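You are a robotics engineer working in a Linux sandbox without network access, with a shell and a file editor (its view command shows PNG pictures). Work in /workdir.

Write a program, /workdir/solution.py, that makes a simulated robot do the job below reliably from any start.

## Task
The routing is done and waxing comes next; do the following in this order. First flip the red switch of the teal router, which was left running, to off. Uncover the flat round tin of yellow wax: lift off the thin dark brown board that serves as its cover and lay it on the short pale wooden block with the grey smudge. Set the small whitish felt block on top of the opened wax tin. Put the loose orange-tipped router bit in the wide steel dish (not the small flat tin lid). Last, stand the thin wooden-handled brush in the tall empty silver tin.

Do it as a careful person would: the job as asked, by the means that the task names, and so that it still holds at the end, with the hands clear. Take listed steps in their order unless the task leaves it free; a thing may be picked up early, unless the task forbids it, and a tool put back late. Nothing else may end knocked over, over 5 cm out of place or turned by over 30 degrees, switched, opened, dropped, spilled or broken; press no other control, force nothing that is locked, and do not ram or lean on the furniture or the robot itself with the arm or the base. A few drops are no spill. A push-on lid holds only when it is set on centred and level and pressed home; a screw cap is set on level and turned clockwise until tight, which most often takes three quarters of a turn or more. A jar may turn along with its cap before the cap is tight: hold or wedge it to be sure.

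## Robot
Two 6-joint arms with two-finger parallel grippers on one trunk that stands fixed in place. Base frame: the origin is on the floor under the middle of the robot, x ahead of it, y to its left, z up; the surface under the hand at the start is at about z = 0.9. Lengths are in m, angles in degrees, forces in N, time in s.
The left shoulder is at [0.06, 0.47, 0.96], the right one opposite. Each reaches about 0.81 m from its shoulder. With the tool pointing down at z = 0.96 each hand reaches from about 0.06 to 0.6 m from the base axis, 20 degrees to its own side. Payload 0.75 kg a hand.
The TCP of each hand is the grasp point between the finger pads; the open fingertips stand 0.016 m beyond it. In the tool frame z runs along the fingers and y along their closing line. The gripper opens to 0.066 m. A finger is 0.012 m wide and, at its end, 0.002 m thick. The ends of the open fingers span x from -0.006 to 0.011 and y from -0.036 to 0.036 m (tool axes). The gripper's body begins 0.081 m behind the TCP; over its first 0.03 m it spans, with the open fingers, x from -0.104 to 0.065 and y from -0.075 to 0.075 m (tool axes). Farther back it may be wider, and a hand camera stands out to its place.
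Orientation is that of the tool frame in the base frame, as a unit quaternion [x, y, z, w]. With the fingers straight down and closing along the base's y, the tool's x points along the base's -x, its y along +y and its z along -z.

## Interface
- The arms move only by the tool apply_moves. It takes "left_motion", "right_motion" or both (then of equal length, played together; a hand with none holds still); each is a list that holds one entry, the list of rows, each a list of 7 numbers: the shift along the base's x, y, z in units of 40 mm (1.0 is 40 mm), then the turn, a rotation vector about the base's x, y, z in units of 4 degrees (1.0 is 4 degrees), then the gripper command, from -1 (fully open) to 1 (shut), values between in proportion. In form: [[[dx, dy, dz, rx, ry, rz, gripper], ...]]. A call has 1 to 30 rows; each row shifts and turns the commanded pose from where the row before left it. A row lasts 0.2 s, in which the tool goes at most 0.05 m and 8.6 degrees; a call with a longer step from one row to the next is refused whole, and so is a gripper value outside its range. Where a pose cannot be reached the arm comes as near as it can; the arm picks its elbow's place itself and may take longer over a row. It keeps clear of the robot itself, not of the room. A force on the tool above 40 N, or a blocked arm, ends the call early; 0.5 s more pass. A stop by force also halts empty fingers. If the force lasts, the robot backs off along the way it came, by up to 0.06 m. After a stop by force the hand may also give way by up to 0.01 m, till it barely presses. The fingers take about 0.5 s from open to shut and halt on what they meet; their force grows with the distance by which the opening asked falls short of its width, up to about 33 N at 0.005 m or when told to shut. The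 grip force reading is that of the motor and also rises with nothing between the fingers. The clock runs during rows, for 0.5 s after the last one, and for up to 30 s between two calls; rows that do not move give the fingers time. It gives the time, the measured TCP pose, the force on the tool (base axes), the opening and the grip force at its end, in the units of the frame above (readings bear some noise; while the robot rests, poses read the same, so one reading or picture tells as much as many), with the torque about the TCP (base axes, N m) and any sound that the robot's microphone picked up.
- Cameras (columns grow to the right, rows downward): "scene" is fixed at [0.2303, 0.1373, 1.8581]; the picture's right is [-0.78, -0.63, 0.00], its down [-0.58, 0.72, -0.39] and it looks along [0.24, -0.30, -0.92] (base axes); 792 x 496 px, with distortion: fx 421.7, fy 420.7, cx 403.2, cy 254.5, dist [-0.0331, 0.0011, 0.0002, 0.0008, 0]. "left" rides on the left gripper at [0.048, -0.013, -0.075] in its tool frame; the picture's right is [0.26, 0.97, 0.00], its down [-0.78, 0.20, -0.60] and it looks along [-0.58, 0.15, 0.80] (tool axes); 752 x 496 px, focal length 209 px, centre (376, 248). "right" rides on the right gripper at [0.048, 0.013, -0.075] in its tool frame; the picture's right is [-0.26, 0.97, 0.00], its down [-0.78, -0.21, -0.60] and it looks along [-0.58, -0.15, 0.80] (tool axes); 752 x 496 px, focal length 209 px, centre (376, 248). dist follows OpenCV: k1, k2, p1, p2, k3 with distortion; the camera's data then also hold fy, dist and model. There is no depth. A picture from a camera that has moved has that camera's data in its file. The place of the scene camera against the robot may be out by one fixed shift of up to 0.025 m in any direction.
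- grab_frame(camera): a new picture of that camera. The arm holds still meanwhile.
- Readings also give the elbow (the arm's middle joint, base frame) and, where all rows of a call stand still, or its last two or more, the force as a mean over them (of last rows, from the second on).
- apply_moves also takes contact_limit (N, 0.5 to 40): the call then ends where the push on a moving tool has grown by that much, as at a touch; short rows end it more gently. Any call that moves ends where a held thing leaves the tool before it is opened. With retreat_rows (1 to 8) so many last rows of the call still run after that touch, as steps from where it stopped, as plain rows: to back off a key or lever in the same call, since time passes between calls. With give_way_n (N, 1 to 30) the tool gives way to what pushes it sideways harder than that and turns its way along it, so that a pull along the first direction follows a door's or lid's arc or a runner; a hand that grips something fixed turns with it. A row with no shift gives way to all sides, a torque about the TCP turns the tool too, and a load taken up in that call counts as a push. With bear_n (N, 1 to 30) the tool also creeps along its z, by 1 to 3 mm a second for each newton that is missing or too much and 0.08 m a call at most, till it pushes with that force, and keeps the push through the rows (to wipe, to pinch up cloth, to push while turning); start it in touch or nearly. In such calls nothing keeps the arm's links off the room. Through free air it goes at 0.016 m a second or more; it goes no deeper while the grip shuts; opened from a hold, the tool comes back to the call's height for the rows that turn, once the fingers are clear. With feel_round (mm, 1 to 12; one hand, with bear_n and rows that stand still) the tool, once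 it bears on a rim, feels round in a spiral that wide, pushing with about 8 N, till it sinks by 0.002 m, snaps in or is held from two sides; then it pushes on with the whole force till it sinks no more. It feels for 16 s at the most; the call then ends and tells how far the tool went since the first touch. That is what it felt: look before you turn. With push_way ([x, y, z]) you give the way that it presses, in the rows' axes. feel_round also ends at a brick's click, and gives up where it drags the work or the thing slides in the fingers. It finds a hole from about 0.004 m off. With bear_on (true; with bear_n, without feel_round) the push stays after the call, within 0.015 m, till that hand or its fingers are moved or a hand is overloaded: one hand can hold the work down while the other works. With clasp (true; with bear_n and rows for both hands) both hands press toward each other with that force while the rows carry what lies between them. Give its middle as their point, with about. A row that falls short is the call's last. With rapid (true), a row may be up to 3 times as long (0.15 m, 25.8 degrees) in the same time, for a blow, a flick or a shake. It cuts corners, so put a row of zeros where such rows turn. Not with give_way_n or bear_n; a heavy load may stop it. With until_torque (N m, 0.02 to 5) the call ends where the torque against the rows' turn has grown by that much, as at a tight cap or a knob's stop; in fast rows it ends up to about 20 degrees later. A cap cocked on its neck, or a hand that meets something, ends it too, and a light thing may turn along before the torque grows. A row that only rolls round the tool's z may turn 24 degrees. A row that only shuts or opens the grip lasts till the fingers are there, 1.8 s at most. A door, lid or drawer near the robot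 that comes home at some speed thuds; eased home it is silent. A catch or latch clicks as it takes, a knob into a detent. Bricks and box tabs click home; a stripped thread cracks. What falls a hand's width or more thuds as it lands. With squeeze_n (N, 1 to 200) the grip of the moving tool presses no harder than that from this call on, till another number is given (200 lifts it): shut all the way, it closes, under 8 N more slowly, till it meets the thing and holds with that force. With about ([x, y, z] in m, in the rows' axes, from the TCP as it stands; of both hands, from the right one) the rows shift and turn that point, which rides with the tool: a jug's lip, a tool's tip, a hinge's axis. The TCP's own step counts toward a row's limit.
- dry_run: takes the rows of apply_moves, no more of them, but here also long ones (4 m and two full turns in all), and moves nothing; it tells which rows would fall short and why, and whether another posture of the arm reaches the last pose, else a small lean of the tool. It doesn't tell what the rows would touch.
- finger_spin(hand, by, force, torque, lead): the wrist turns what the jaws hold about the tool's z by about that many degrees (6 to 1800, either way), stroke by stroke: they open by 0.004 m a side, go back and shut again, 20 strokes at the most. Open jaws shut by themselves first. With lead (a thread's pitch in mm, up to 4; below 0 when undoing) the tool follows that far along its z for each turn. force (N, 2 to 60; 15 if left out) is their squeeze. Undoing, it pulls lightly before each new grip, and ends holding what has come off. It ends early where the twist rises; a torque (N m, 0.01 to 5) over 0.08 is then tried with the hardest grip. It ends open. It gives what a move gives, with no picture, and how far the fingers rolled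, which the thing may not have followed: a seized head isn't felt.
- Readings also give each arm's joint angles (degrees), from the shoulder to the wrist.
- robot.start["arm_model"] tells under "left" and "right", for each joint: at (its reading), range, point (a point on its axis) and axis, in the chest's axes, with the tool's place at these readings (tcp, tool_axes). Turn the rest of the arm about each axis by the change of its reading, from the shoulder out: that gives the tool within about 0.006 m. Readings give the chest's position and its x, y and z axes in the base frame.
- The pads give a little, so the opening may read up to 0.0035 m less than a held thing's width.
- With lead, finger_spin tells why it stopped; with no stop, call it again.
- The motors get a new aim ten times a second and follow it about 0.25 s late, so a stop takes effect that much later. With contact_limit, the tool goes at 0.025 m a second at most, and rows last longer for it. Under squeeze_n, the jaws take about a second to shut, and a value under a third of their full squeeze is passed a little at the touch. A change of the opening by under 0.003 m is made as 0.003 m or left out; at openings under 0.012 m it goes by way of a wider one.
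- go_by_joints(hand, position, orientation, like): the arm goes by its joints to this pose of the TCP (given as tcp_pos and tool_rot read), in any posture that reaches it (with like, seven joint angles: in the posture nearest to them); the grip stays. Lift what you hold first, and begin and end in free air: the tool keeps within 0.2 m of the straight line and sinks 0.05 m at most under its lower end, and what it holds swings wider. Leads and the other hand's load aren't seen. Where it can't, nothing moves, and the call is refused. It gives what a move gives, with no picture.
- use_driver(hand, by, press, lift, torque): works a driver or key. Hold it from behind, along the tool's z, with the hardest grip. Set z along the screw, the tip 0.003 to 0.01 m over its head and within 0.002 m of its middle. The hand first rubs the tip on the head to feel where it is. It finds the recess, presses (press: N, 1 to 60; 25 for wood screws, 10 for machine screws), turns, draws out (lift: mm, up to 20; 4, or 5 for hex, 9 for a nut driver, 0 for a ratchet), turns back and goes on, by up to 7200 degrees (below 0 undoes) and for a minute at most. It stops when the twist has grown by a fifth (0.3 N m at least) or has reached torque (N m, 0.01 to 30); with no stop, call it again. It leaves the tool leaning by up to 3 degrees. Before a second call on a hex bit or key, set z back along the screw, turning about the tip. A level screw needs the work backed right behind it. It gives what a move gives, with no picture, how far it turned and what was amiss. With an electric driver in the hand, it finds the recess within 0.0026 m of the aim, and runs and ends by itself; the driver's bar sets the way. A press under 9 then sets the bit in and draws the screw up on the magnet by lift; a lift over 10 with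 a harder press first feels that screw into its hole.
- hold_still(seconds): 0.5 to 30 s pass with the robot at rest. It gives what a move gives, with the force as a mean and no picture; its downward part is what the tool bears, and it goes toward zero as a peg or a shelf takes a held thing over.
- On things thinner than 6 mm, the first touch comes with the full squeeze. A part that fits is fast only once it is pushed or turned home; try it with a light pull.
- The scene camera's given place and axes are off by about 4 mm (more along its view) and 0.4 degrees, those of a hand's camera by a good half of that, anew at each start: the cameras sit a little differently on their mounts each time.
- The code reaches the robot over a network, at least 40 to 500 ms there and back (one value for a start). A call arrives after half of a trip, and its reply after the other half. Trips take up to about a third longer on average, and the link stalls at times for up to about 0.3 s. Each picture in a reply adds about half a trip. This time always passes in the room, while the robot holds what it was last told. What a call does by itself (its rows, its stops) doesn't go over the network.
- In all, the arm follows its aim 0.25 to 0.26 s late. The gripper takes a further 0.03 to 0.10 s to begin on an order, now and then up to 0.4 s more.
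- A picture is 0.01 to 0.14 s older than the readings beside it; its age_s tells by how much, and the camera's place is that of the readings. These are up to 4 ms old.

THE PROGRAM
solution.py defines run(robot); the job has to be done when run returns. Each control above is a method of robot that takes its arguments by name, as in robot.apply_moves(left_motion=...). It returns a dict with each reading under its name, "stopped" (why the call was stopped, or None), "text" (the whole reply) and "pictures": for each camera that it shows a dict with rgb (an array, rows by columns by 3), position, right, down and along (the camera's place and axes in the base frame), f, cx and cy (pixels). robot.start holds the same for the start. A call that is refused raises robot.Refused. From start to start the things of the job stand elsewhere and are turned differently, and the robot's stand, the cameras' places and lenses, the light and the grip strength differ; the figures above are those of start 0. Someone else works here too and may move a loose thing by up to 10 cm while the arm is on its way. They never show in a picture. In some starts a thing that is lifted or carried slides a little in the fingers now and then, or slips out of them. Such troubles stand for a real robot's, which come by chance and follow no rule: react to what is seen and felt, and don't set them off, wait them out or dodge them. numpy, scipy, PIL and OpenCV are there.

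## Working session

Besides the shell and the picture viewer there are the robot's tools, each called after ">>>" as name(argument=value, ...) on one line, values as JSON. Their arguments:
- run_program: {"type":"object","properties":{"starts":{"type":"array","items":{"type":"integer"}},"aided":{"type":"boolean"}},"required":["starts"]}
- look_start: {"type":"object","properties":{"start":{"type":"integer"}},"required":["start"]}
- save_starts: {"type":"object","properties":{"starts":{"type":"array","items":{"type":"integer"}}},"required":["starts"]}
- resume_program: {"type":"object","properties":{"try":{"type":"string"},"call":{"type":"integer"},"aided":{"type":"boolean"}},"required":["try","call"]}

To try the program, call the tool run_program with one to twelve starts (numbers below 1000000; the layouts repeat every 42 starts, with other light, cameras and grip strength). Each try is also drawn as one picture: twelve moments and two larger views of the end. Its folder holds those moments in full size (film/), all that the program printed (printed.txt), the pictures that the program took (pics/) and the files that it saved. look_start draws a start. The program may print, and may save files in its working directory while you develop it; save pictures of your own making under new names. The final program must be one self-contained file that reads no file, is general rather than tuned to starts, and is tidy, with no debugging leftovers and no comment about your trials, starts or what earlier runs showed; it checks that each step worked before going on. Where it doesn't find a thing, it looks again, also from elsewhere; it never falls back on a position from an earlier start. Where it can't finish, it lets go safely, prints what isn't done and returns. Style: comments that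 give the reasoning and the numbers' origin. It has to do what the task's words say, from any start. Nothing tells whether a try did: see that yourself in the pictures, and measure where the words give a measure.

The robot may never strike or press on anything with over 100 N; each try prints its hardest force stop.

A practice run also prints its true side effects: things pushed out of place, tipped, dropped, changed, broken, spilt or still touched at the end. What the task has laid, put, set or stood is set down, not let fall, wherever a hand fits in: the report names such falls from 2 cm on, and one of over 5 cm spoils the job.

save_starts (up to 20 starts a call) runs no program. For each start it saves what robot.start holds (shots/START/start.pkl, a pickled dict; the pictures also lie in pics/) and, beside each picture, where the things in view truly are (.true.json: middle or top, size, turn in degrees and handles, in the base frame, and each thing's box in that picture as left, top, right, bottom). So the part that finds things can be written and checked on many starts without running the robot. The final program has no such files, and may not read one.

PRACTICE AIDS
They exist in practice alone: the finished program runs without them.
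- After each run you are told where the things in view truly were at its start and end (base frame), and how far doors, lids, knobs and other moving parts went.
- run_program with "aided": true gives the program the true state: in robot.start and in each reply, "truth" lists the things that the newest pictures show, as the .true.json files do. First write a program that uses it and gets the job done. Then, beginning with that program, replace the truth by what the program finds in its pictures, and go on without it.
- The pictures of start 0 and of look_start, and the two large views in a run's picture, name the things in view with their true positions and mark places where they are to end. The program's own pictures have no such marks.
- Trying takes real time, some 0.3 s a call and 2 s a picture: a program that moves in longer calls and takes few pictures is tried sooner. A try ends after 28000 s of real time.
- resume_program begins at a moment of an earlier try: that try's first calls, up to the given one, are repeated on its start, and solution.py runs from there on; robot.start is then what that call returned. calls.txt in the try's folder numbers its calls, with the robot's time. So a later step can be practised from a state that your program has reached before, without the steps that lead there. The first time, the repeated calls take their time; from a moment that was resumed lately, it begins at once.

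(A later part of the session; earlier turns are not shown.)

```bash
cd /workdir; cat > tab.py <<'E'
import json,pickle,numpy as np,sys
names=['router switch','plunge router','walnut scrap','open wax tin','maple offcut','hard felt block','widest router bit','steel parts dish','glue brush','brush tin']
D={}
for s in range(40):
    t=json.load(open(f'shots/{s}/pics/000_scene.true.json'))
    D[s]={x['name']:x for x in t['things']}
alln=set(n for s in D for n in D[s]); print(alln)
for n in names:
    print('==',n)
    for s in D:
        x=D[s].get(n)
        if x is None: print(s,None); continue
        print(s,x['centre'],x.get('size',x.get('axis')),x.get('yaw',x.get('now')),x.get('tilt',x.get('pivot')),x.get('foot_top_z',''))
E
python3 tab.py
```

```text
{'blue-banded battery', 'steel parts dish', 'widest router bit', 'open wax tin', 'brush tin', 'plunge router', 'walnut scrap', 'glue brush', 'router switch', 'hard felt block', 'glue-specked bar clamp', 'glue-specked bar clamp release lever', 'wax tin lid', 'steel rule', 'maple offcut', 'glue-specked bar clamp trigger', 'glue-specked bar clamp bar', 'router base'}
== router switch
0 [0.504, -0.05, 1.04] [0.0, 1.0, 0.0] 24.0 [0.514, -0.05, 1.035] 
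1 [0.504, 0.0, 1.04] [0.0, 1.0, 0.0] 24.0 [0.514, 0.0, 1.035] 
2 [0.504, -0.05, 1.04] [0.0, 1.0, 0.0] 24.0 [0.514, -0.05, 1.035] 
3 [0.504, -0.05, 1.04] [0.0, 1.0, 0.0] 24.0 [0.514, -0.05, 1.035] 
4 [0.554, 0.05, 1.04] [0.0, 1.0, 0.0] 24.0 [0.564, 0.05, 1.035] 
5 [0.454, -0.05, 1.04] [0.0, 1.0, 0.0] 24.0 [0.464, -0.05, 1.035] 
6 [0.504, 0.0, 1.04] [0.0, 1.0, 0.0] 24.0 [0.514, 0.0, 1.035] 
7 [0.504, -0.05, 1.04] [0.0, 1.0, 0.0] 24.0 [0.514, -0.05, 1.035] 
8 [0.454, -0.05, 1.04] [0.0, 1.0, 0.0] 24.0 [0.464, -0.05, 1.035] 
9 [0.504, 0.0, 1.04] [0.0, 1.0, 0.0] 24.0 [0.514, 0.0, 1.035] 
10 [0.454, 0.0, 1.04] [0.0, 1.0, 0.0] 24.0 [0.464, 0.0, 1.035] 
11 [0.504, 0.0, 1.04] [0.0, 1.0, 0.0] 24.0 [0.514, 0.0, 1.035] 
12 [0.504, 0.0, 1.04] [0.0, 1.0, 0.0] 24.0 [0.514, 0.0, 1.035] 
13 [0.504, 0.1, 1.04] [0.0, 1.0, 0.0] 24.0 [0.514, 0.1, 1.035] 
14 [0.504, 0.0, 1.04] [0.0, 1.0, 0.0] 24.0 [0.514, 0.0, 1.035] 
15 [0.504, 0.0, 1.04] [0.0, 1.0, 0.0] 24.0 [0.514, 0.0, 1.035] 
16 [0.454, 0.05, 1.04] [0.0, 1.0, 0.0] 24.0 [0.464, 0.05, 1.035] 
17 [0.554, -0.05, 1.04] [0.0, 1.0, 0.0] 24.0 [0.564, -0.05, 1.035] 
18 [0.504, 0.0, 1.04] [0.0, 1.0, 0.0] 24.0 [0.514, 0.0, 1.035] 
19 [0.554, 0.05, 1.04] [0.0, 1.0, 0.0] 24.0 [0.564, 0.05, 1.035] 
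20 [0.554, 0.05, 1.04] [0.0, 1.0, 0.0] 24.0 [0.564, 0.05, 1.035] 
21 [0.504, 0.1, 1.04] [0.0, 1.0, 0.0] 24.0 [0.514, 0.1, 1.035] 
22 [0.504, -0.05, 1.04] [0.0, 1.0, 0.0] 24.0 [0.514, -0.05, 1.035] 
23 [0.504, 0.0, 1.04] [0.0, 1.0, 0.0] 24.0 [0.514, 0.0, 1.035] 
24 [0.454, 0.0, 1.04] [0.0, 1.0, 0.0] 24.0 [0.464, 0.0, 1.035] 
25 [0.504, 0.1, 1.04] [0.0, 1.0, 0.0] 24.0 [0.514, 0.1, 1.035] 
26 [0.504, -0.05, 1.04] [0.0, 1.0, 0.0] 24.0 [0.514, -0.05, 1.035] 
27 [0.504, 0.0, 1.04] [0.0, 1.0, 0.0] 24.0 [0.514, 0.0, 1.035] 
28 [0.504, 0.0, 1.04] [0.0, 1.0, 0.0] 24.0 [0.514, 0.0, 1.035] 
29 [0.454, 0.05, 1.04] [0.0, 1.0, 0.0] 24.0 [0.464, 0.05, 1.035] 
30 [0.554, 0.05, 1.04] [0.0, 1.0, 0.0] 24.0 [0.564, 0.05, 1.035] 
31 [0.504, 0.0, 1.04] [0.0, 1.0, 0.0] 24.0 [0.514, 0.0, 1.035] 
32 [0.504, 0.0, 1.04] [0.0, 1.0, 0.0] 24.0 [0.514, 0.0, 1.035] 
33 [0.454, 0.0, 1.04] [0.0, 1.0, 0.0] 24.0 [0.464, 0.0, 1.035] 
34 [0.504, 0.1, 1.04] [0.0, 1.0, 0.0] 24.0 [0.514, 0.1, 1.035] 
35 [0.504, 0.0, 1.04] [0.0, 1.0, 0.0] 24.0 [0.514, 0.0, 1.035] 
36 [0.504, 0.1, 1.04] [0.0, 1.0, 0.0] 24.0 [0.514, 0.1, 1.035] 
37 [0.504, 0.0, 1.04] [0.0, 1.0, 0.0] 24.0 [0.514, 0.0, 1.035] 
38 [0.554, 0.05, 1.04] [0.0, 1.0, 0.0] 24.0 [0.564, 0.05, 1.035] 
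39 [0.504, 0.05, 1.04] [0.0, 1.0, 0.0] 24.0 [0.514, 0.05, 1.035] 
== plunge router
0 [0.55, -0.05, 1.005] [0.2, 0.096, 0.142] -90.0 0 [0.934, 1.076]
1 [0.55, 0.0, 1.005] [0.2, 0.096, 0.142] -90.0 0 [0.934, 1.076]
2 [0.55, -0.05, 1.005] [0.2, 0.096, 0.142] -90.0 0 [0.934, 1.076]
3 [0.55, -0.05, 1.005] [0.2, 0.096, 0.142] -90.0 0 [0.934, 1.076]
4 [0.6, 0.05, 1.005] [0.2, 0.096, 0.142] -90.0 0 [0.934, 1.076]
5 [0.5, -0.05, 1.005] [0.2, 0.096, 0.142] -90.0 0 [0.934, 1.076]
6 [0.55, 0.0, 1.005] [0.2, 0.096, 0.142] -90.0 0 [0.934, 1.076]
7 [0.55, -0.05, 1.005] [0.2, 0.096, 0.142] -90.0 0 [0.934, 1.076]
8 [0.5, -0.05, 1.005] [0.2, 0.096, 0.142] -90.0 0 [0.934, 1.076]
9 [0.55, 0.0, 1.005] [0.2, 0.096, 0.142] -90.0 0 [0.934, 1.076]
10 [0.5, 0.0, 1.005] [0.2, 0.096, 0.142] -90.0 0 [0.934, 1.076]
11 [0.55, 0.0, 1.005] [0.2, 0.096, 0.142] -90.0 0 [0.934, 1.076]
12 [0.55, 0.0, 1.005] [0.2, 0.096, 0.142] -90.0 0 [0.934, 1.076]
13 [0.55, 0.1, 1.005] [0.2, 0.096, 0.142] -90.0 0 [0.934, 1.076]
14 [0.55, 0.0, 1.005] [0.2, 0.096, 0.142] -90.0 0 [0.934, 1.076]
15 [0.55, 0.0, 1.005] [0.2, 0.096, 0.142] -90.0 0 [0.934, 1.076]
16 [0.5, 0.05, 1.005] [0.2, 0.096, 0.142] -90.0 0 [0.934, 1.076]
17 [0.6, -0.05, 1.005] [0.2, 0.096, 0.142] -90.0 0 [0.934, 1.076]
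18 [0.55, 0.0, 1.005] [0.2, 0.096, 0.142] -90.0 0 [0.934, 1.076]
19 [0.6, 0.05, 1.005] [0.2, 0.096, 0.142] -90.0 0 [0.934, 1.076]
20 [0.6, 0.05, 1.005] [0.2, 0.096, 0.142] -90.0 0 [0.934, 1.076]
21 [0.55, 0.1, 1.005] [0.2, 0.096, 0.142] -90.0 0 [0.934, 1.076]
22 [0.55, -0.05, 1.005] [0.2, 0.096, 0.142] -90.0 0 [0.934, 1.076]
23 [0.55, 0.0, 1.005] [0.2, 0.096, 0.142] -90.0 0 [0.934, 1.076]
24 [0.5, 0.0, 1.005] [0.2, 0.096, 0.142] -90.0 0 [0.934, 1.076]
25 [0.55, 0.1, 1.005] [0.2, 0.096, 0.142] -90.0 0 [0.934, 1.076]
26 [0.55, -0.05, 1.005] [0.2, 0.096, 0.142] -90.0 0 [0.934, 1.076]
27 [0.55, 0.0, 1.005] [0.2, 0.096, 0.142] -90.0 0 [0.934, 1.076]
28 [0.55, 0.0, 1.005] [0.2, 0.096, 0.142] -90.0 0 [0.934, 1.076]
29 [0.5, 0.05, 1.005] [0.2, 0.096, 0.142] -90.0 0 [0.934, 1.076]
30 [0.6, 0.05, 1.005] [0.2, 0.096, 0.142] -90.0 0 [0.934, 1.076]
31 [0.55, 0.0, 1.005] [0.2, 0.096, 0.142] -90.0 0 [0.934, 1.076]
32 [0.55, 0.0, 1.005] [0.2, 0.096, 0.142] -90.0 0 [0.934, 1.076]
33 [0.5, 0.0, 1.005] [0.2, 0.096, 0.142] -90.0 0 [0.934, 1.076]
34 None
35 [0.55, 0.0, 1.005] [0.2, 0.096, 0.142] -90.0 0 [0.934, 1.076]
36 None
37 [0.55, 0.0, 1.005] [0.2, 0.096, 0.142] -90.0 0 [0.934, 1.076]
38 [0.6, 0.05, 1.005] [0.2, 0.096, 0.142] -90.0 0 [0.934, 1.076]
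39 [0.55, 0.05, 1.005] [0.2, 0.096, 0.142] -90.0 0 [0.934, 1.076]
== walnut scrap
0 [0.46, 0.14, 0.936] [0.14, 0.05, 0.012] -90.0 0 [0.93, 0.942]
1 [0.46, 0.19, 0.936] [0.14, 0.05, 0.012] -90.0 0 [0.93, 0.942]
2 [0.46, 0.14, 0.936] [0.14, 0.05, 0.012] -90.0 0 [0.93, 0.942]
3 [0.46, 0.14, 0.936] [0.14, 0.05, 0.012] -90.0 0 [0.93, 0.942]
4 [0.51, 0.24, 0.936] [0.14, 0.05, 0.012] -90.0 0 [0.93, 0.942]
5 [0.41, 0.14, 0.936] [0.14, 0.05, 0.012] -90.0 0 [0.93, 0.942]
6 [0.46, 0.19, 0.936] [0.14, 0.05, 0.012] -90.0 0 [0.93, 0.942]
7 [0.46, 0.14, 0.936] [0.14, 0.05, 0.012] -90.0 0 [0.93, 0.942]
8 [0.41, 0.14, 0.936] [0.14, 0.05, 0.012] -90.0 0 [0.93, 0.942]
9 [0.46, 0.19, 0.936] [0.14, 0.05, 0.012] -90.0 0 [0.93, 0.942]
10 [0.41, 0.19, 0.936] [0.14, 0.05, 0.012] -90.0 0 [0.93, 0.942]
11 [0.46, 0.19, 0.936] [0.14, 0.05, 0.012] -90.0 0 [0.93, 0.942]
12 [0.46, 0.19, 0.936] [0.14, 0.05, 0.012] -90.0 0 [0.93, 0.942]
13 [0.46, 0.29, 0.936] [0.14, 0.05, 0.012] -90.0 0 [0.93, 0.942]
14 [0.46, 0.19, 0.936] [0.14, 0.05, 0.012] -90.0 0 [0.93, 0.942]
15 [0.46, 0.19, 0.936] [0.14, 0.05, 0.012] -90.0 0 [0.93, 0.942]
16 [0.41, 0.24, 0.936] [0.14, 0.05, 0.012] -90.0 0 [0.93, 0.942]
17 [0.51, 0.14, 0.936] [0.14, 0.05, 0.012] -90.0 0 [0.93, 0.942]
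18 [0.46, 0.19, 0.936] [0.14, 0.05, 0.012] -90.0 0 [0.93, 0.942]
19 [0.51, 0.24, 0.936] [0.14, 0.05, 0.012] -90.0 0 [0.93, 0.942]
20 [0.51, 0.24, 0.936] [0.14, 0.05, 0.012] -90.0 0 [0.93, 0.942]
21 [0.46, 0.29, 0.936] [0.14, 0.05, 0.012] -90.0 0 [0.93, 0.942]
22 [0.46, 0.14, 0.936] [0.14, 0.05, 0.012] -90.0 0 [0.93, 0.942]
23 [0.46, 0.19, 0.936] [0.14, 0.05, 0.012] -90.0 0 [0.93, 0.942]
24 [0.41, 0.19, 0.936] [0.14, 0.05, 0.012] -90.0 0 [0.93, 0.942]
25 [0.46, 0.29, 0.936] [0.14, 0.05, 0.012] -90.0 0 [0.93, 0.942]
26 [0.46, 0.14, 0.936] [0.14, 0.05, 0.012] -90.0 0 [0.93, 0.942]
27 [0.46, 0.19, 0.936] [0.14, 0.05, 0.012] -90.0 0 [0.93, 0.942]
28 [0.46, 0.19, 0.936] [0.14, 0.05, 0.012] -90.0 0 [0.93, 0.942]
29 [0.41, 0.24, 0.936] [0.14, 0.05, 0.012] -90.0 0 [0.93, 0.942]
30 [0.51, 0.24, 0.936] [0.14, 0.05, 0.012] -90.0 0 [0.93, 0.942]
31 [0.46, 0.19, 0.936] [0.14, 0.05, 0.012] -90.0 0 [0.93, 0.942]
32 [0.46, 0.19, 0.936] [0.14, 0.05, 0.012] -90.0 0 [0.93, 0.942]
33 [0.41, 0.19, 0.936] [0.14, 0.05, 0.012] -90.0 0 [0.93, 0.942]
34 [0.46, 0.29, 0.936] [0.14, 0.05, 0.012] -90.0 0 [0.93, 0.942]
35 [0.46, 0.19, 0.936] [0.14, 0.05, 0.012] -90.0 0 [0.93, 0.942]
36 [0.46, 0.29, 0.936] [0.14, 0.05, 0.012] -90.0 0 [0.93, 0.942]
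37 [0.46, 0.19, 0.936] [0.14, 0.05, 0.012] -90.0 0 [0.93, 0.942]
38 [0.51, 0.24, 0.936] [0.14, 0.05, 0.012] -90.0 0 [0.93, 0.942]
39 [0.46, 0.24, 0.936] [0.14, 0.05, 0.012] -90.0 0 [0.93, 0.942]
== open wax tin
0 [0.46, 0.14, 0.915] [0.084, 0.084, 0.03] -90.0 0 [0.9, 0.93]
1 [0.46, 0.19, 0.915] [0.084, 0.084, 0.03] -90.0 0 [0.9, 0.93]
2 [0.46, 0.14, 0.915] [0.084, 0.084, 0.03] -90.0 0 [0.9, 0.93]
3 [0.46, 0.14, 0.915] [0.084, 0.084, 0.03] -90.0 0 [0.9, 0.93]
4 [0.51, 0.24, 0.915] [0.084, 0.084, 0.03] -90.0 0 [0.9, 0.93]
5 [0.41, 0.14, 0.915] [0.084, 0.084, 0.03] -90.0 0 [0.9, 0.93]
6 [0.46, 0.19, 0.915] [0.084, 0.084, 0.03] -90.0 0 [0.9, 0.93]
7 [0.46, 0.14, 0.915] [0.084, 0.084, 0.03] -90.0 0 [0.9, 0.93]
8 [0.41, 0.14, 0.915] [0.084, 0.084, 0.03] -90.0 0 [0.9, 0.93]
9 [0.46, 0.19, 0.915] [0.084, 0.084, 0.03] -90.0 0 [0.9, 0.93]
10 [0.41, 0.19, 0.915] [0.084, 0.084, 0.03] -90.0 0 [0.9, 0.93]
11 [0.46, 0.19, 0.915] [0.084, 0.084, 0.03] -90.0 0 [0.9, 0.93]
12 [0.46, 0.19, 0.915] [0.084, 0.084, 0.03] -90.0 0 [0.9, 0.93]
13 [0.46, 0.29, 0.915] [0.084, 0.084, 0.03] -90.0 0 [0.9, 0.93]
14 [0.46, 0.19, 0.915] [0.084, 0.084, 0.03] -90.0 0 [0.9, 0.93]
15 [0.46, 0.19, 0.915] [0.084, 0.084, 0.03] -90.0 0 [0.9, 0.93]
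16 [0.41, 0.24, 0.915] [0.084, 0.084, 0.03] -90.0 0 [0.9, 0.93]
17 [0.51, 0.14, 0.915] [0.084, 0.084, 0.03] -90.0 0 [0.9, 0.93]
18 [0.46, 0.19, 0.915] [0.084, 0.084, 0.03] -90.0 0 [0.9, 0.93]
19 [0.51, 0.24, 0.915] [0.084, 0.084, 0.03] -90.0 0 [0.9, 0.93]
20 [0.51, 0.24, 0.915] [0.084, 0.084, 0.03] -90.0 0 [0.9, 0.93]
21 [0.46, 0.29, 0.915] [0.084, 0.084, 0.03] -90.0 0 [0.9, 0.93]
22 [0.46, 0.14, 0.915] [0.084, 0.084, 0.03] -90.0 0 [0.9, 0.93]
23 [0.46, 0.19, 0.915] [0.084, 0.084, 0.03] -90.0 0 [0.9, 0.93]
24 [0.41, 0.19, 0.915] [0.084, 0.084, 0.03] -90.0 0 [0.9, 0.93]
25 [0.46, 0.29, 0.915] [0.084, 0.084, 0.03] -90.0 0 [0.9, 0.93]
26 [0.46, 0.14, 0.915] [0.084, 0.084, 0.03] -90.0 0 [0.9, 0.93]
27 [0.46, 0.19, 0.915] [0.084, 0.084, 0.03] -90.0 0 [0.9, 0.93]
28 [0.46, 0.19, 0.915] [0.084, 0.084, 0.03] -90.0 0 [0.9, 0.93]
29 [0.41, 0.24, 0.915] [0.084, 0.084, 0.03] -90.0 0 [0.9, 0.93]
30 [0.51, 0.24, 0.915] [0.084, 0.084, 0.03] -90.0 0 [0.9, 0.93]
31 [0.46, 0.19, 0.915] [0.084, 0.084, 0.03] -90.0 0 [0.9, 0.93]
32 [0.46, 0.19, 0.915] [0.084, 0.084, 0.03] -90.0 0 [0.9, 0.93]
33 [0.41, 0.19, 0.915] [0.084, 0.084, 0.03] -90.0 0 [0.9, 0.93]
34 [0.46, 0.29, 0.915] [0.084, 0.084, 0.03] -90.0 0 [0.9, 0.93]
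35 [0.46, 0.19, 0.915] [0.084, 0.084, 0.03] -90.0 0 [0.9, 0.93]
36 [0.46, 0.29, 0.915] [0.084, 0.084, 0.03] -90.0 0 [0.9, 0.93]
37 [0.46, 0.19, 0.915] [0.084, 0.084, 0.03] -90.0 0 [0.9, 0.93]
38 [0.51, 0.24, 0.915] [0.084, 0.084, 0.03] -90.0 0 [0.9, 0.93]
39 [0.46, 0.24, 0.915] [0.084, 0.084, 0.03] -90.0 0 [0.9, 0.93]
== maple offcut
0 [0.661, 0.181, 0.91] [0.16, 0.058, 0.02] -21.0 0 [0.9, 0.92]
1 [0.711, 0.305, 0.91] [0.16, 0.058, 0.02] 150.0 0 [0.9, 0.92]
2 [0.601, 0.227, 0.91] [0.16, 0.058, 0.02] -45.0 0 [0.9, 0.92]
3 [0.605, 0.222, 0.91] [0.16, 0.058, 0.02] 75.0 0 [0.9, 0.92]
4 [0.639, 0.21, 0.91] [0.16, 0.058, 0.02] -100.0 0 [0.9, 0.92]
5 [0.531, 0.187, 0.91] [0.16, 0.058, 0.02] -84.0 0 [0.9, 0.92]
6 [0.58, 0.212, 0.91] [0.16, 0.058, 0.02] -113.0 0 [0.9, 0.92]
7 [0.586, 0.276, 0.91] [0.16, 0.058, 0.02] 176.0 0 [0.9, 0.92]
8 [0.573, 0.219, 0.91] [0.16, 0.058, 0.02] 164.0 0 [0.9, 0.92]
9 [0.641, 0.285, 0.91] [0.16, 0.058, 0.02] -48.0 0 [0.9, 0.92]
10 [0.541, 0.13, 0.91] [0.16, 0.058, 0.02] 95.0 0 [0.9, 0.92]
11 [0.698, 0.238, 0.91] [0.16, 0.058, 0.02] 44.0 0 [0.9, 0.92]
12 [0.666, 0.293, 0.91] [0.16, 0.058, 0.02] -27.0 0 [0.9, 0.92]
13 [0.599, 0.209, 0.91] [0.16, 0.058, 0.02] -27.0 0 [0.9, 0.92]
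14 [0.575, 0.199, 0.91] [0.16, 0.058, 0.02] 74.0 0 [0.9, 0.92]
15 [0.583, 0.207, 0.91] [0.16, 0.058, 0.02] 121.0 0 [0.9, 0.92]
16 [0.553, 0.262, 0.91] [0.16, 0.058, 0.02] -169.0 0 [0.9, 0.92]
17 [0.703, 0.24, 0.91] [0.16, 0.058, 0.02] -150.0 0 [0.9, 0.92]
18 [0.681, 0.239, 0.91] [0.16, 0.058, 0.02] 118.0 0 [0.9, 0.92]
19 [0.694, 0.306, 0.91] [0.16, 0.058, 0.02] 142.0 0 [0.9, 0.92]
20 [0.695, 0.326, 0.91] [0.16, 0.058, 0.02] 85.0 0 [0.9, 0.92]
21 [0.707, 0.34, 0.91] [0.16, 0.058, 0.02] 123.0 0 [0.9, 0.92]
22 [0.652, 0.165, 0.91] [0.16, 0.058, 0.02] -15.0 0 [0.9, 0.92]
23 [0.658, 0.218, 0.91] [0.16, 0.058, 0.02] -21.0 0 [0.9, 0.92]
24 [0.536, 0.308, 0.91] [0.16, 0.058, 0.02] 4.0 0 [0.9, 0.92]
25 [0.634, 0.299, 0.91] [0.16, 0.058, 0.02] 64.0 0 [0.9, 0.92]
26 [0.718, 0.253, 0.91] [0.16, 0.058, 0.02] 161.0 0 [0.9, 0.92]
27 [0.684, 0.258, 0.91] [0.16, 0.058, 0.02] 6.0 0 [0.9, 0.92]
28 [0.721, 0.289, 0.91] [0.16, 0.058, 0.02] 30.0 0 [0.9, 0.92]
29 [0.648, 0.322, 0.91] [0.16, 0.058, 0.02] -171.0 0 [0.9, 0.92]
30 [0.719, 0.284, 0.91] [0.16, 0.058, 0.02] 172.0 0 [0.9, 0.92]
31 [0.633, 0.281, 0.91] [0.16, 0.058, 0.02] 129.0 0 [0.9, 0.92]
32 [0.726, 0.246, 0.91] [0.16, 0.058, 0.02] 33.0 0 [0.9, 0.92]
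33 [0.53, 0.29, 0.91] [0.16, 0.058, 0.02] -179.0 0 [0.9, 0.92]
34 [0.72, 0.418, 0.91] [0.16, 0.058, 0.02] -68.0 0 [0.9, 0.92]
35 [0.631, 0.259, 0.91] [0.16, 0.058, 0.02] 74.0 0 [0.9, 0.92]
36 [0.622, 0.371, 0.91] [0.16, 0.058, 0.02] 52.0 0 [0.9, 0.92]
37 [0.634, 0.225, 0.91] [0.16, 0.058, 0.02] -30.0 0 [0.9, 0.92]
38 [0.654, 0.318, 0.91] [0.16, 0.058, 0.02] 123.0 0 [0.9, 0.92]
39 [0.583, 0.227, 0.91] [0.16, 0.058, 0.02] 86.0 0 [0.9, 0.92]
== hard felt block
0 [0.534, 0.04, 0.91] [0.065, 0.045, 0.02] -141.0 0 [0.9, 0.92]
1 [0.435, 0.031, 0.91] [0.065, 0.045, 0.02] -134.0 0 [0.9, 0.92]
2 [0.558, 0.068, 0.91] [0.065, 0.045, 0.02] 115.0 0 [0.9, 0.92]
3 [0.466, -0.016, 0.91] [0.065, 0.045, 0.02] 70.0 0 [0.9, 0.92]
4 [0.515, 0.062, 0.91] [0.065, 0.045, 0.02] 99.0 0 [0.9, 0.92]
5 [0.379, -0.012, 0.91] [0.065, 0.045, 0.02] 2.0 0 [0.9, 0.92]
6 [0.425, 0.007, 0.91] [0.065, 0.045, 0.02] 4.0 0 [0.9, 0.92]
7 [0.449, -0.047, 0.91] [0.065, 0.045, 0.02] -176.0 0 [0.9, 0.92]
8 [0.306, 0.099, 0.91] [0.065, 0.045, 0.02] 33.0 0 [0.9, 0.92]
9 [0.394, 0.079, 0.91] [0.065, 0.045, 0.02] 16.0 0 [0.9, 0.92]
10 [0.281, 0.013, 0.91] [0.065, 0.045, 0.02] -100.0 0 [0.9, 0.92]
11 [0.465, 0.032, 0.91] [0.065, 0.045, 0.02] 174.0 0 [0.9, 0.92]
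12 [0.445, -0.006, 0.91] [0.065, 0.045, 0.02] -41.0 0 [0.9, 0.92]
13 [0.329, 0.108, 0.91] [0.065, 0.045, 0.02] 104.0 0 [0.9, 0.92]
14 [0.336, 0.083, 0.91] [0.065, 0.045, 0.02] 97.0 0 [0.9, 0.92]
15 [0.432, -0.06, 0.91] [0.065, 0.045, 0.02] 84.0 0 [0.9, 0.92]
16 [0.378, 0.127, 0.91] [0.065, 0.045, 0.02] 7.0 0 [0.9, 0.92]
17 [0.588, 0.042, 0.91] [0.065, 0.045, 0.02] -16.0 0 [0.9, 0.92]
18 [0.552, 0.157, 0.91] [0.065, 0.045, 0.02] 165.0 0 [0.9, 0.92]
19 [0.516, 0.124, 0.91] [0.065, 0.045, 0.02] -77.0 0 [0.9, 0.92]
20 [0.381, 0.201, 0.91] [0.065, 0.045, 0.02] -22.0 0 [0.9, 0.92]
21 [0.459, 0.193, 0.91] [0.065, 0.045, 0.02] -88.0 0 [0.9, 0.92]
22 [0.5, 0.027, 0.91] [0.065, 0.045, 0.02] 56.0 0 [0.9, 0.92]
23 [0.357, 0.151, 0.91] [0.065, 0.045, 0.02] -127.0 0 [0.9, 0.92]
24 [0.318, 0.15, 0.91] [0.065, 0.045, 0.02] -129.0 0 [0.9, 0.92]
25 [0.471, 0.065, 0.91] [0.065, 0.045, 0.02] -179.0 0 [0.9, 0.92]
26 [0.478, -0.046, 0.91] [0.065, 0.045, 0.02] 102.0 0 [0.9, 0.92]
27 [0.492, 0.082, 0.91] [0.065, 0.045, 0.02] -67.0 0 [0.9, 0.92]
28 [0.465, 0.001, 0.91] [0.065, 0.045, 0.02] 26.0 0 [0.9, 0.92]
29 [0.416, 0.067, 0.91] [0.065, 0.045, 0.02] -57.0 0 [0.9, 0.92]
30 [0.565, 0.141, 0.91] [0.065, 0.045, 0.02] 77.0 0 [0.9, 0.92]
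31 [0.474, 0.047, 0.91] [0.065, 0.045, 0.02] -35.0 0 [0.9, 0.92]
32 [0.354, 0.069, 0.91] [0.065, 0.045, 0.02] 56.0 0 [0.9, 0.92]
33 [0.32, 0.099, 0.91] [0.065, 0.045, 0.02] 61.0 0 [0.9, 0.92]
34 [0.555, 0.227, 0.91] [0.065, 0.045, 0.02] 172.0 0 [0.9, 0.92]
35 [0.482, 0.06, 0.91] [0.065, 0.045, 0.02] -172.0 0 [0.9, 0.92]
36 [0.461, 0.037, 0.91] [0.065, 0.045, 0.02] -124.0 0 [0.9, 0.92]
37 [0.47, 0.079, 0.91] [0.065, 0.045, 0.02] 169.0 0 [0.9, 0.92]
38 [0.499, 0.028, 0.91] [0.065, 0.045, 0.02] -111.0 0 [0.9, 0.92]
39 [0.463, 0.049, 0.91] [0.065, 0.045, 0.02] -75.0 0 [0.9, 0.92]
== widest router bit
0 [0.365, -0.176, 0.93] [0.018, 0.018, 0.06] -23.0 0 [0.9, 0.96]
1 [0.469, -0.059, 0.93] [0.018, 0.018, 0.06] -13.0 0 [0.9, 0.96]
2 [0.369, -0.184, 0.93] [0.018, 0.018, 0.06] 14.0 0 [0.9, 0.96]
3 [0.423, -0.135, 0.93] [0.018, 0.018, 0.06] -13.0 0 [0.9, 0.96]
4 [0.422, -0.074, 0.93] [0.018, 0.018, 0.06] 120.0 0 [0.9, 0.96]
5 [0.44, -0.245, 0.93] [0.018, 0.018, 0.06] 171.0 0 [0.9, 0.96]
6 [0.495, -0.127, 0.93] [0.018, 0.018, 0.06] -43.0 0 [0.9, 0.96]
7 [0.398, -0.198, 0.93] [0.018, 0.018, 0.06] 146.0 0 [0.9, 0.96]
8 [0.412, -0.065, 0.93] [0.018, 0.018, 0.06] -99.0 0 [0.9, 0.96]
9 [0.465, -0.008, 0.93] [0.018, 0.018, 0.06] -36.0 0 [0.9, 0.96]
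10 [0.34, -0.078, 0.93] [0.018, 0.018, 0.06] -67.0 0 [0.9, 0.96]
11 [0.475, -0.106, 0.93] [0.018, 0.018, 0.06] 22.0 0 [0.9, 0.96]
12 [0.445, -0.148, 0.93] [0.018, 0.018, 0.06] -101.0 0 [0.9, 0.96]
13 [0.556, -0.041, 0.93] [0.018, 0.018, 0.06] -9.0 0 [0.9, 0.96]
14 [0.507, -0.198, 0.93] [0.018, 0.018, 0.06] 138.0 0 [0.9, 0.96]
15 [0.421, -0.14, 0.93] [0.018, 0.018, 0.06] 134.0 0 [0.9, 0.96]
16 [0.518, -0.092, 0.93] [0.018, 0.018, 0.06] 134.0 0 [0.9, 0.96]
17 [0.484, -0.095, 0.93] [0.018, 0.018, 0.06] 68.0 0 [0.9, 0.96]
18 [0.418, -0.123, 0.93] [0.018, 0.018, 0.06] -112.0 0 [0.9, 0.96]
19 [0.416, -0.113, 0.93] [0.018, 0.018, 0.06] -31.0 0 [0.9, 0.96]
20 [0.459, -0.093, 0.93] [0.018, 0.018, 0.06] -87.0 0 [0.9, 0.96]
21 [0.563, -0.026, 0.93] [0.018, 0.018, 0.06] -6.0 0 [0.9, 0.96]
22 [0.544, -0.219, 0.93] [0.018, 0.018, 0.06] -32.0 0 [0.9, 0.96]
23 [0.351, -0.105, 0.93] [0.018, 0.018, 0.06] 168.0 0 [0.9, 0.96]
24 [0.298, -0.207, 0.93] [0.018, 0.018, 0.06] -8.0 0 [0.9, 0.96]
25 [0.51, -0.146, 0.93] [0.018, 0.018, 0.06] 92.0 0 [0.9, 0.96]
26 [0.432, -0.194, 0.93] [0.018, 0.018, 0.06] -9.0 0 [0.9, 0.96]
27 [0.525, -0.142, 0.93] [0.018, 0.018, 0.06] -2.0 0 [0.9, 0.96]
28 [0.533, -0.154, 0.93] [0.018, 0.018, 0.06] -91.0 0 [0.9, 0.96]
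29 [0.487, -0.08, 0.93] [0.018, 0.018, 0.06] -34.0 0 [0.9, 0.96]
30 [0.554, -0.075, 0.93] [0.018, 0.018, 0.06] 94.0 0 [0.9, 0.96]
31 [0.559, -0.143, 0.93] [0.018, 0.018, 0.06] 6.0 0 [0.9, 0.96]
32 [0.42, -0.131, 0.93] [0.018, 0.018, 0.06] -160.0 0 [0.9, 0.96]
33 [0.5, -0.196, 0.93] [0.018, 0.018, 0.06] 45.0 0 [0.9, 0.96]
34 [0.527, -0.064, 0.93] [0.018, 0.018, 0.06] -138.0 0 [0.9, 0.96]
35 [0.559, -0.131, 0.93] [0.018, 0.018, 0.06] -9.0 0 [0.9, 0.96]
36 [0.402, -0.064, 0.93] [0.018, 0.018, 0.06] -82.0 0 [0.9, 0.96]
37 [0.511, -0.127, 0.93] [0.018, 0.018, 0.06] -96.0 0 [0.9, 0.96]
38 [0.497, -0.07, 0.93] [0.018, 0.018, 0.06] -22.0 0 [0.9, 0.96]
39 [0.477, -0.041, 0.93] [0.018, 0.018, 0.06] -69.0 0 [0.9, 0.96]
== steel parts dish
0 [0.428, -0.304, 0.921] [0.15, 0.146, 0.042] -176.0 0 [0.9, 0.942]
1 [0.382, -0.24, 0.921] [0.15, 0.146, 0.042] -165.0 0 [0.9, 0.942]
2 [0.441, -0.319, 0.921] [0.15, 0.146, 0.042] 62.0 0 [0.9, 0.942]
3 [0.44, -0.341, 0.921] [0.15, 0.146, 0.042] -4.0 0 [0.9, 0.942]
4 [0.46, -0.289, 0.921] [0.15, 0.146, 0.042] 174.0 0 [0.9, 0.942]
5 [0.379, -0.364, 0.921] [0.15, 0.146, 0.042] 95.0 0 [0.9, 0.942]
6 [0.438, -0.357, 0.921] [0.15, 0.146, 0.042] 152.0 0 [0.9, 0.942]
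7 [0.46, -0.333, 0.921] [0.15, 0.146, 0.042] 108.0 0 [0.9, 0.942]
8 [0.422, -0.359, 0.921] [0.15, 0.146, 0.042] 158.0 0 [0.9, 0.942]
9 [0.428, -0.352, 0.921] [0.15, 0.146, 0.042] -7.0 0 [0.9, 0.942]
10 [0.518, -0.284, 0.921] [0.15, 0.146, 0.042] 9.0 0 [0.9, 0.942]
11 [0.36, -0.307, 0.921] [0.15, 0.146, 0.042] 174.0 0 [0.9, 0.942]
12 [0.506, -0.334, 0.921] [0.15, 0.146, 0.042] 176.0 0 [0.9, 0.942]
13 [0.406, -0.188, 0.921] [0.15, 0.146, 0.042] 123.0 0 [0.9, 0.942]
14 [0.4, -0.247, 0.921] [0.15, 0.146, 0.042] -178.0 0 [0.9, 0.942]
15 [0.532, -0.34, 0.921] [0.15, 0.146, 0.042] -2.0 0 [0.9, 0.942]
16 [0.385, -0.234, 0.921] [0.15, 0.146, 0.042] -113.0 0 [0.9, 0.942]
17 [0.42, -0.346, 0.921] [0.15, 0.146, 0.042] -10.0 0 [0.9, 0.942]
18 [0.422, -0.341, 0.921] [0.15, 0.146, 0.042] -10.0 0 [0.9, 0.942]
19 [0.46, -0.234, 0.921] [0.15, 0.146, 0.042] -19.0 0 [0.9, 0.942]
20 [0.468, -0.222, 0.921] [0.15, 0.146, 0.042] 109.0 0 [0.9, 0.942]
21 [0.422, -0.255, 0.921] [0.15, 0.146, 0.042] -124.0 0 [0.9, 0.942]
22 [0.438, -0.346, 0.921] [0.15, 0.146, 0.042] -122.0 0 [0.9, 0.942]
23 [0.461, -0.392, 0.921] [0.15, 0.146, 0.042] 175.0 0 [0.9, 0.942]
24 [0.333, -0.356, 0.921] [0.15, 0.146, 0.042] -155.0 0 [0.9, 0.942]
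25 [0.38, -0.237, 0.921] [0.15, 0.146, 0.042] 116.0 0 [0.9, 0.942]
26 [0.374, -0.332, 0.921] [0.15, 0.146, 0.042] -54.0 0 [0.9, 0.942]
27 [0.461, -0.272, 0.921] [0.15, 0.146, 0.042] -141.0 0 [0.9, 0.942]
28 [0.401, -0.368, 0.921] [0.15, 0.146, 0.042] 23.0 0 [0.9, 0.942]
29 [0.367, -0.253, 0.921] [0.15, 0.146, 0.042] -49.0 0 [0.9, 0.942]
30 [0.476, -0.289, 0.921] [0.15, 0.146, 0.042] 0.0 0 [0.9, 0.942]
31 [0.438, -0.291, 0.921] [0.15, 0.146, 0.042] 143.0 0 [0.9, 0.942]
32 [0.47, -0.25, 0.921] [0.15, 0.146, 0.042] -90.0 0 [0.9, 0.942]
33 [0.467, -0.325, 0.921] [0.15, 0.146, 0.042] 103.0 0 [0.9, 0.942]
34 [0.44, -0.198, 0.921] [0.15, 0.146, 0.042] 141.0 0 [0.9, 0.942]
35 [0.389, -0.275, 0.921] [0.15, 0.146, 0.042] -89.0 0 [0.9, 0.942]
36 [0.411, -0.188, 0.921] [0.15, 0.146, 0.042] -28.0 0 [0.9, 0.942]
37 [0.44, -0.341, 0.921] [0.15, 0.146, 0.042] -110.0 0 [0.9, 0.942]
38 [0.478, -0.287, 0.921] [0.15, 0.146, 0.042] -177.0 0 [0.9, 0.942]
39 [0.436, -0.239, 0.921] [0.15, 0.146, 0.042] 34.0 0 [0.9, 0.942]
== glue brush
0 [0.52, -0.188, 0.904] [0.172, 0.015, 0.009] 176.0 0 [0.9, 0.909]
1 [0.326, 0.005, 0.904] [0.172, 0.015, 0.009] -99.0 0 [0.9, 0.909]
2 [0.38, -0.046, 0.904] [0.172, 0.015, 0.009] -90.0 0 [0.9, 0.909]
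3 [0.336, -0.071, 0.904] [0.172, 0.015, 0.009] 88.0 0 [0.9, 0.909]
4 [0.432, 0.096, 0.904] [0.172, 0.015, 0.009] -73.0 0 [0.9, 0.909]
5 [0.363, -0.096, 0.904] [0.172, 0.015, 0.009] -152.0 0 [0.9, 0.909]
6 [0.354, -0.094, 0.904] [0.172, 0.015, 0.009] -143.0 0 [0.9, 0.909]
7 [0.32, -0.129, 0.904] [0.172, 0.015, 0.009] 91.0 0 [0.9, 0.909]
8 [0.321, -0.13, 0.904] [0.172, 0.015, 0.009] 86.0 0 [0.9, 0.909]
9 [0.387, -0.082, 0.904] [0.172, 0.015, 0.009] -70.0 0 [0.9, 0.909]
10 [0.276, -0.128, 0.904] [0.172, 0.015, 0.009] 79.0 0 [0.9, 0.909]
11 [0.369, -0.048, 0.904] [0.172, 0.015, 0.009] -18.0 0 [0.9, 0.909]
12 [0.345, -0.148, 0.904] [0.172, 0.015, 0.009] 101.0 0 [0.9, 0.909]
13 [0.527, 0.04, 0.904] [0.172, 0.015, 0.009] -173.0 0 [0.9, 0.909]
14 [0.359, -0.077, 0.904] [0.172, 0.015, 0.009] -33.0 0 [0.9, 0.909]
15 [0.387, -0.258, 0.904] [0.172, 0.015, 0.009] 99.0 0 [0.9, 0.909]
16 [0.329, -0.03, 0.904] [0.172, 0.015, 0.009] -113.0 0 [0.9, 0.909]
17 [0.404, -0.077, 0.904] [0.172, 0.015, 0.009] 101.0 0 [0.9, 0.909]
18 [0.385, 0.018, 0.904] [0.172, 0.015, 0.009] 28.0 0 [0.9, 0.909]
19 [0.403, 0.039, 0.904] [0.172, 0.015, 0.009] 70.0 0 [0.9, 0.909]
20 [0.507, 0.104, 0.904] [0.172, 0.015, 0.009] -120.0 0 [0.9, 0.909]
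21 [0.393, 0.039, 0.904] [0.172, 0.015, 0.009] 111.0 0 [0.9, 0.909]
22 [0.384, -0.066, 0.904] [0.172, 0.015, 0.009] -178.0 0 [0.9, 0.909]
23 [0.426, -0.032, 0.904] [0.172, 0.015, 0.009] -28.0 0 [0.9, 0.909]
24 [0.358, -0.05, 0.904] [0.172, 0.015, 0.009] -150.0 0 [0.9, 0.909]
25 [0.349, 0.028, 0.904] [0.172, 0.015, 0.009] -64.0 0 [0.9, 0.909]
26 [0.493, -0.141, 0.904] [0.172, 0.015, 0.009] -173.0 0 [0.9, 0.909]
27 [0.316, -0.013, 0.904] [0.172, 0.015, 0.009] -97.0 0 [0.9, 0.909]
28 [0.359, -0.169, 0.904] [0.172, 0.015, 0.009] 132.0 0 [0.9, 0.909]
29 [0.258, -0.027, 0.904] [0.172, 0.015, 0.009] 91.0 0 [0.9, 0.909]
30 [0.439, 0.042, 0.904] [0.172, 0.015, 0.009] 5.0 0 [0.9, 0.909]
31 [0.352, 0.063, 0.904] [0.172, 0.015, 0.009] -115.0 0 [0.9, 0.909]
32 [0.338, -0.256, 0.904] [0.172, 0.015, 0.009] 77.0 0 [0.9, 0.909]
33 [0.283, -0.223, 0.904] [0.172, 0.015, 0.009] 94.0 0 [0.9, 0.909]
34 [0.352, 0.104, 0.904] [0.172, 0.015, 0.009] -76.0 0 [0.9, 0.909]
35 [0.437, -0.063, 0.904] [0.172, 0.015, 0.009] -70.0 0 [0.9, 0.909]
36 [0.346, 0.159, 0.904] [0.172, 0.015, 0.009] -120.0 0 [0.9, 0.909]
37 [0.337, 0.033, 0.904] [0.172, 0.015, 0.009] -118.0 0 [0.9, 0.909]
38 [0.383, -0.094, 0.904] [0.172, 0.015, 0.009] 63.0 0 [0.9, 0.909]
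39 [0.321, -0.017, 0.904] [0.172, 0.015, 0.009] -77.0 0 [0.9, 0.909]
== brush tin
0 [0.727, -0.248, 0.942] [0.068, 0.068, 0.085] -32.0 0 [0.9, 0.985]
1 [0.634, -0.31, 0.942] [0.068, 0.068, 0.085] 57.0 0 [0.9, 0.985]
2 [0.725, -0.216, 0.942] [0.068, 0.068, 0.085] 132.0 0 [0.9, 0.985]
3 [0.631, -0.203, 0.942] [0.068, 0.068, 0.085] -90.0 0 [0.9, 0.985]
4 [0.681, -0.248, 0.942] [0.068, 0.068, 0.085] 99.0 0 [0.9, 0.985]
5 [0.533, -0.226, 0.942] [0.068, 0.068, 0.085] -55.0 0 [0.9, 0.985]
6 [0.602, -0.326, 0.942] [0.068, 0.068, 0.085] 120.0 0 [0.9, 0.985]
7 [0.623, -0.335, 0.942] [0.068, 0.068, 0.085] 122.0 0 [0.9, 0.985]
8 [0.639, -0.232, 0.942] [0.068, 0.068, 0.085] 43.0 0 [0.9, 0.985]
9 [0.649, -0.212, 0.942] [0.068, 0.068, 0.085] -4.0 0 [0.9, 0.985]
10 [0.696, -0.202, 0.942] [0.068, 0.068, 0.085] 112.0 0 [0.9, 0.985]
11 [0.573, -0.312, 0.942] [0.068, 0.068, 0.085] -5.0 0 [0.9, 0.985]
12 [0.687, -0.207, 0.942] [0.068, 0.068, 0.085] 155.0 0 [0.9, 0.985]
13 [0.579, -0.105, 0.942] [0.068, 0.068, 0.085] -175.0 0 [0.9, 0.985]
14 [0.614, -0.275, 0.942] [0.068, 0.068, 0.085] -155.0 0 [0.9, 0.985]
15 [0.72, -0.19, 0.942] [0.068, 0.068, 0.085] -39.0 0 [0.9, 0.985]
16 [0.622, -0.047, 0.942] [0.068, 0.068, 0.085] 160.0 0 [0.9, 0.985]
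17 [0.666, -0.277, 0.942] [0.068, 0.068, 0.085] -126.0 0 [0.9, 0.985]
18 [0.698, -0.186, 0.942] [0.068, 0.068, 0.085] -10.0 0 [0.9, 0.985]
19 [0.689, -0.245, 0.942] [0.068, 0.068, 0.085] -37.0 0 [0.9, 0.985]
20 [0.695, -0.179, 0.942] [0.068, 0.068, 0.085] -137.0 0 [0.9, 0.985]
21 [0.628, -0.204, 0.942] [0.068, 0.068, 0.085] -140.0 0 [0.9, 0.985]
22 [0.609, -0.334, 0.942] [0.068, 0.068, 0.085] -33.0 0 [0.9, 0.985]
23 [0.692, -0.182, 0.942] [0.068, 0.068, 0.085] 143.0 0 [0.9, 0.985]
24 [0.606, -0.129, 0.942] [0.068, 0.068, 0.085] 16.0 0 [0.9, 0.985]
25 [0.583, -0.061, 0.942] [0.068, 0.068, 0.085] -114.0 0 [0.9, 0.985]
26 [0.626, -0.377, 0.942] [0.068, 0.068, 0.085] -103.0 0 [0.9, 0.985]
27 [0.66, -0.274, 0.942] [0.068, 0.068, 0.085] -78.0 0 [0.9, 0.985]
28 [0.631, -0.174, 0.942] [0.068, 0.068, 0.085] 86.0 0 [0.9, 0.985]
29 [0.601, -0.188, 0.942] [0.068, 0.068, 0.085] 61.0 0 [0.9, 0.985]
30 [0.694, -0.147, 0.942] [0.068, 0.068, 0.085] 81.0 0 [0.9, 0.985]
31 [0.654, -0.169, 0.942] [0.068, 0.068, 0.085] 59.0 0 [0.9, 0.985]
32 [0.626, -0.259, 0.942] [0.068, 0.068, 0.085] -161.0 0 [0.9, 0.985]
33 [0.635, -0.174, 0.942] [0.068, 0.068, 0.085] 159.0 0 [0.9, 0.985]
34 [0.666, -0.181, 0.942] [0.068, 0.068, 0.085] -4.0 0 [0.9, 0.985]
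35 [0.594, -0.294, 0.942] [0.068, 0.068, 0.085] -152.0 0 [0.9, 0.985]
36 [0.627, -0.104, 0.942] [0.068, 0.068, 0.085] 112.0 0 [0.9, 0.985]
37 [0.718, -0.154, 0.942] [0.068, 0.068, 0.085] 74.0 0 [0.9, 0.985]
38 [0.671, -0.223, 0.942] [0.068, 0.068, 0.085] 150.0 0 [0.9, 0.985]
39 [0.679, -0.127, 0.942] [0.068, 0.068, 0.085] -120.0 0 [0.9, 0.985]
```

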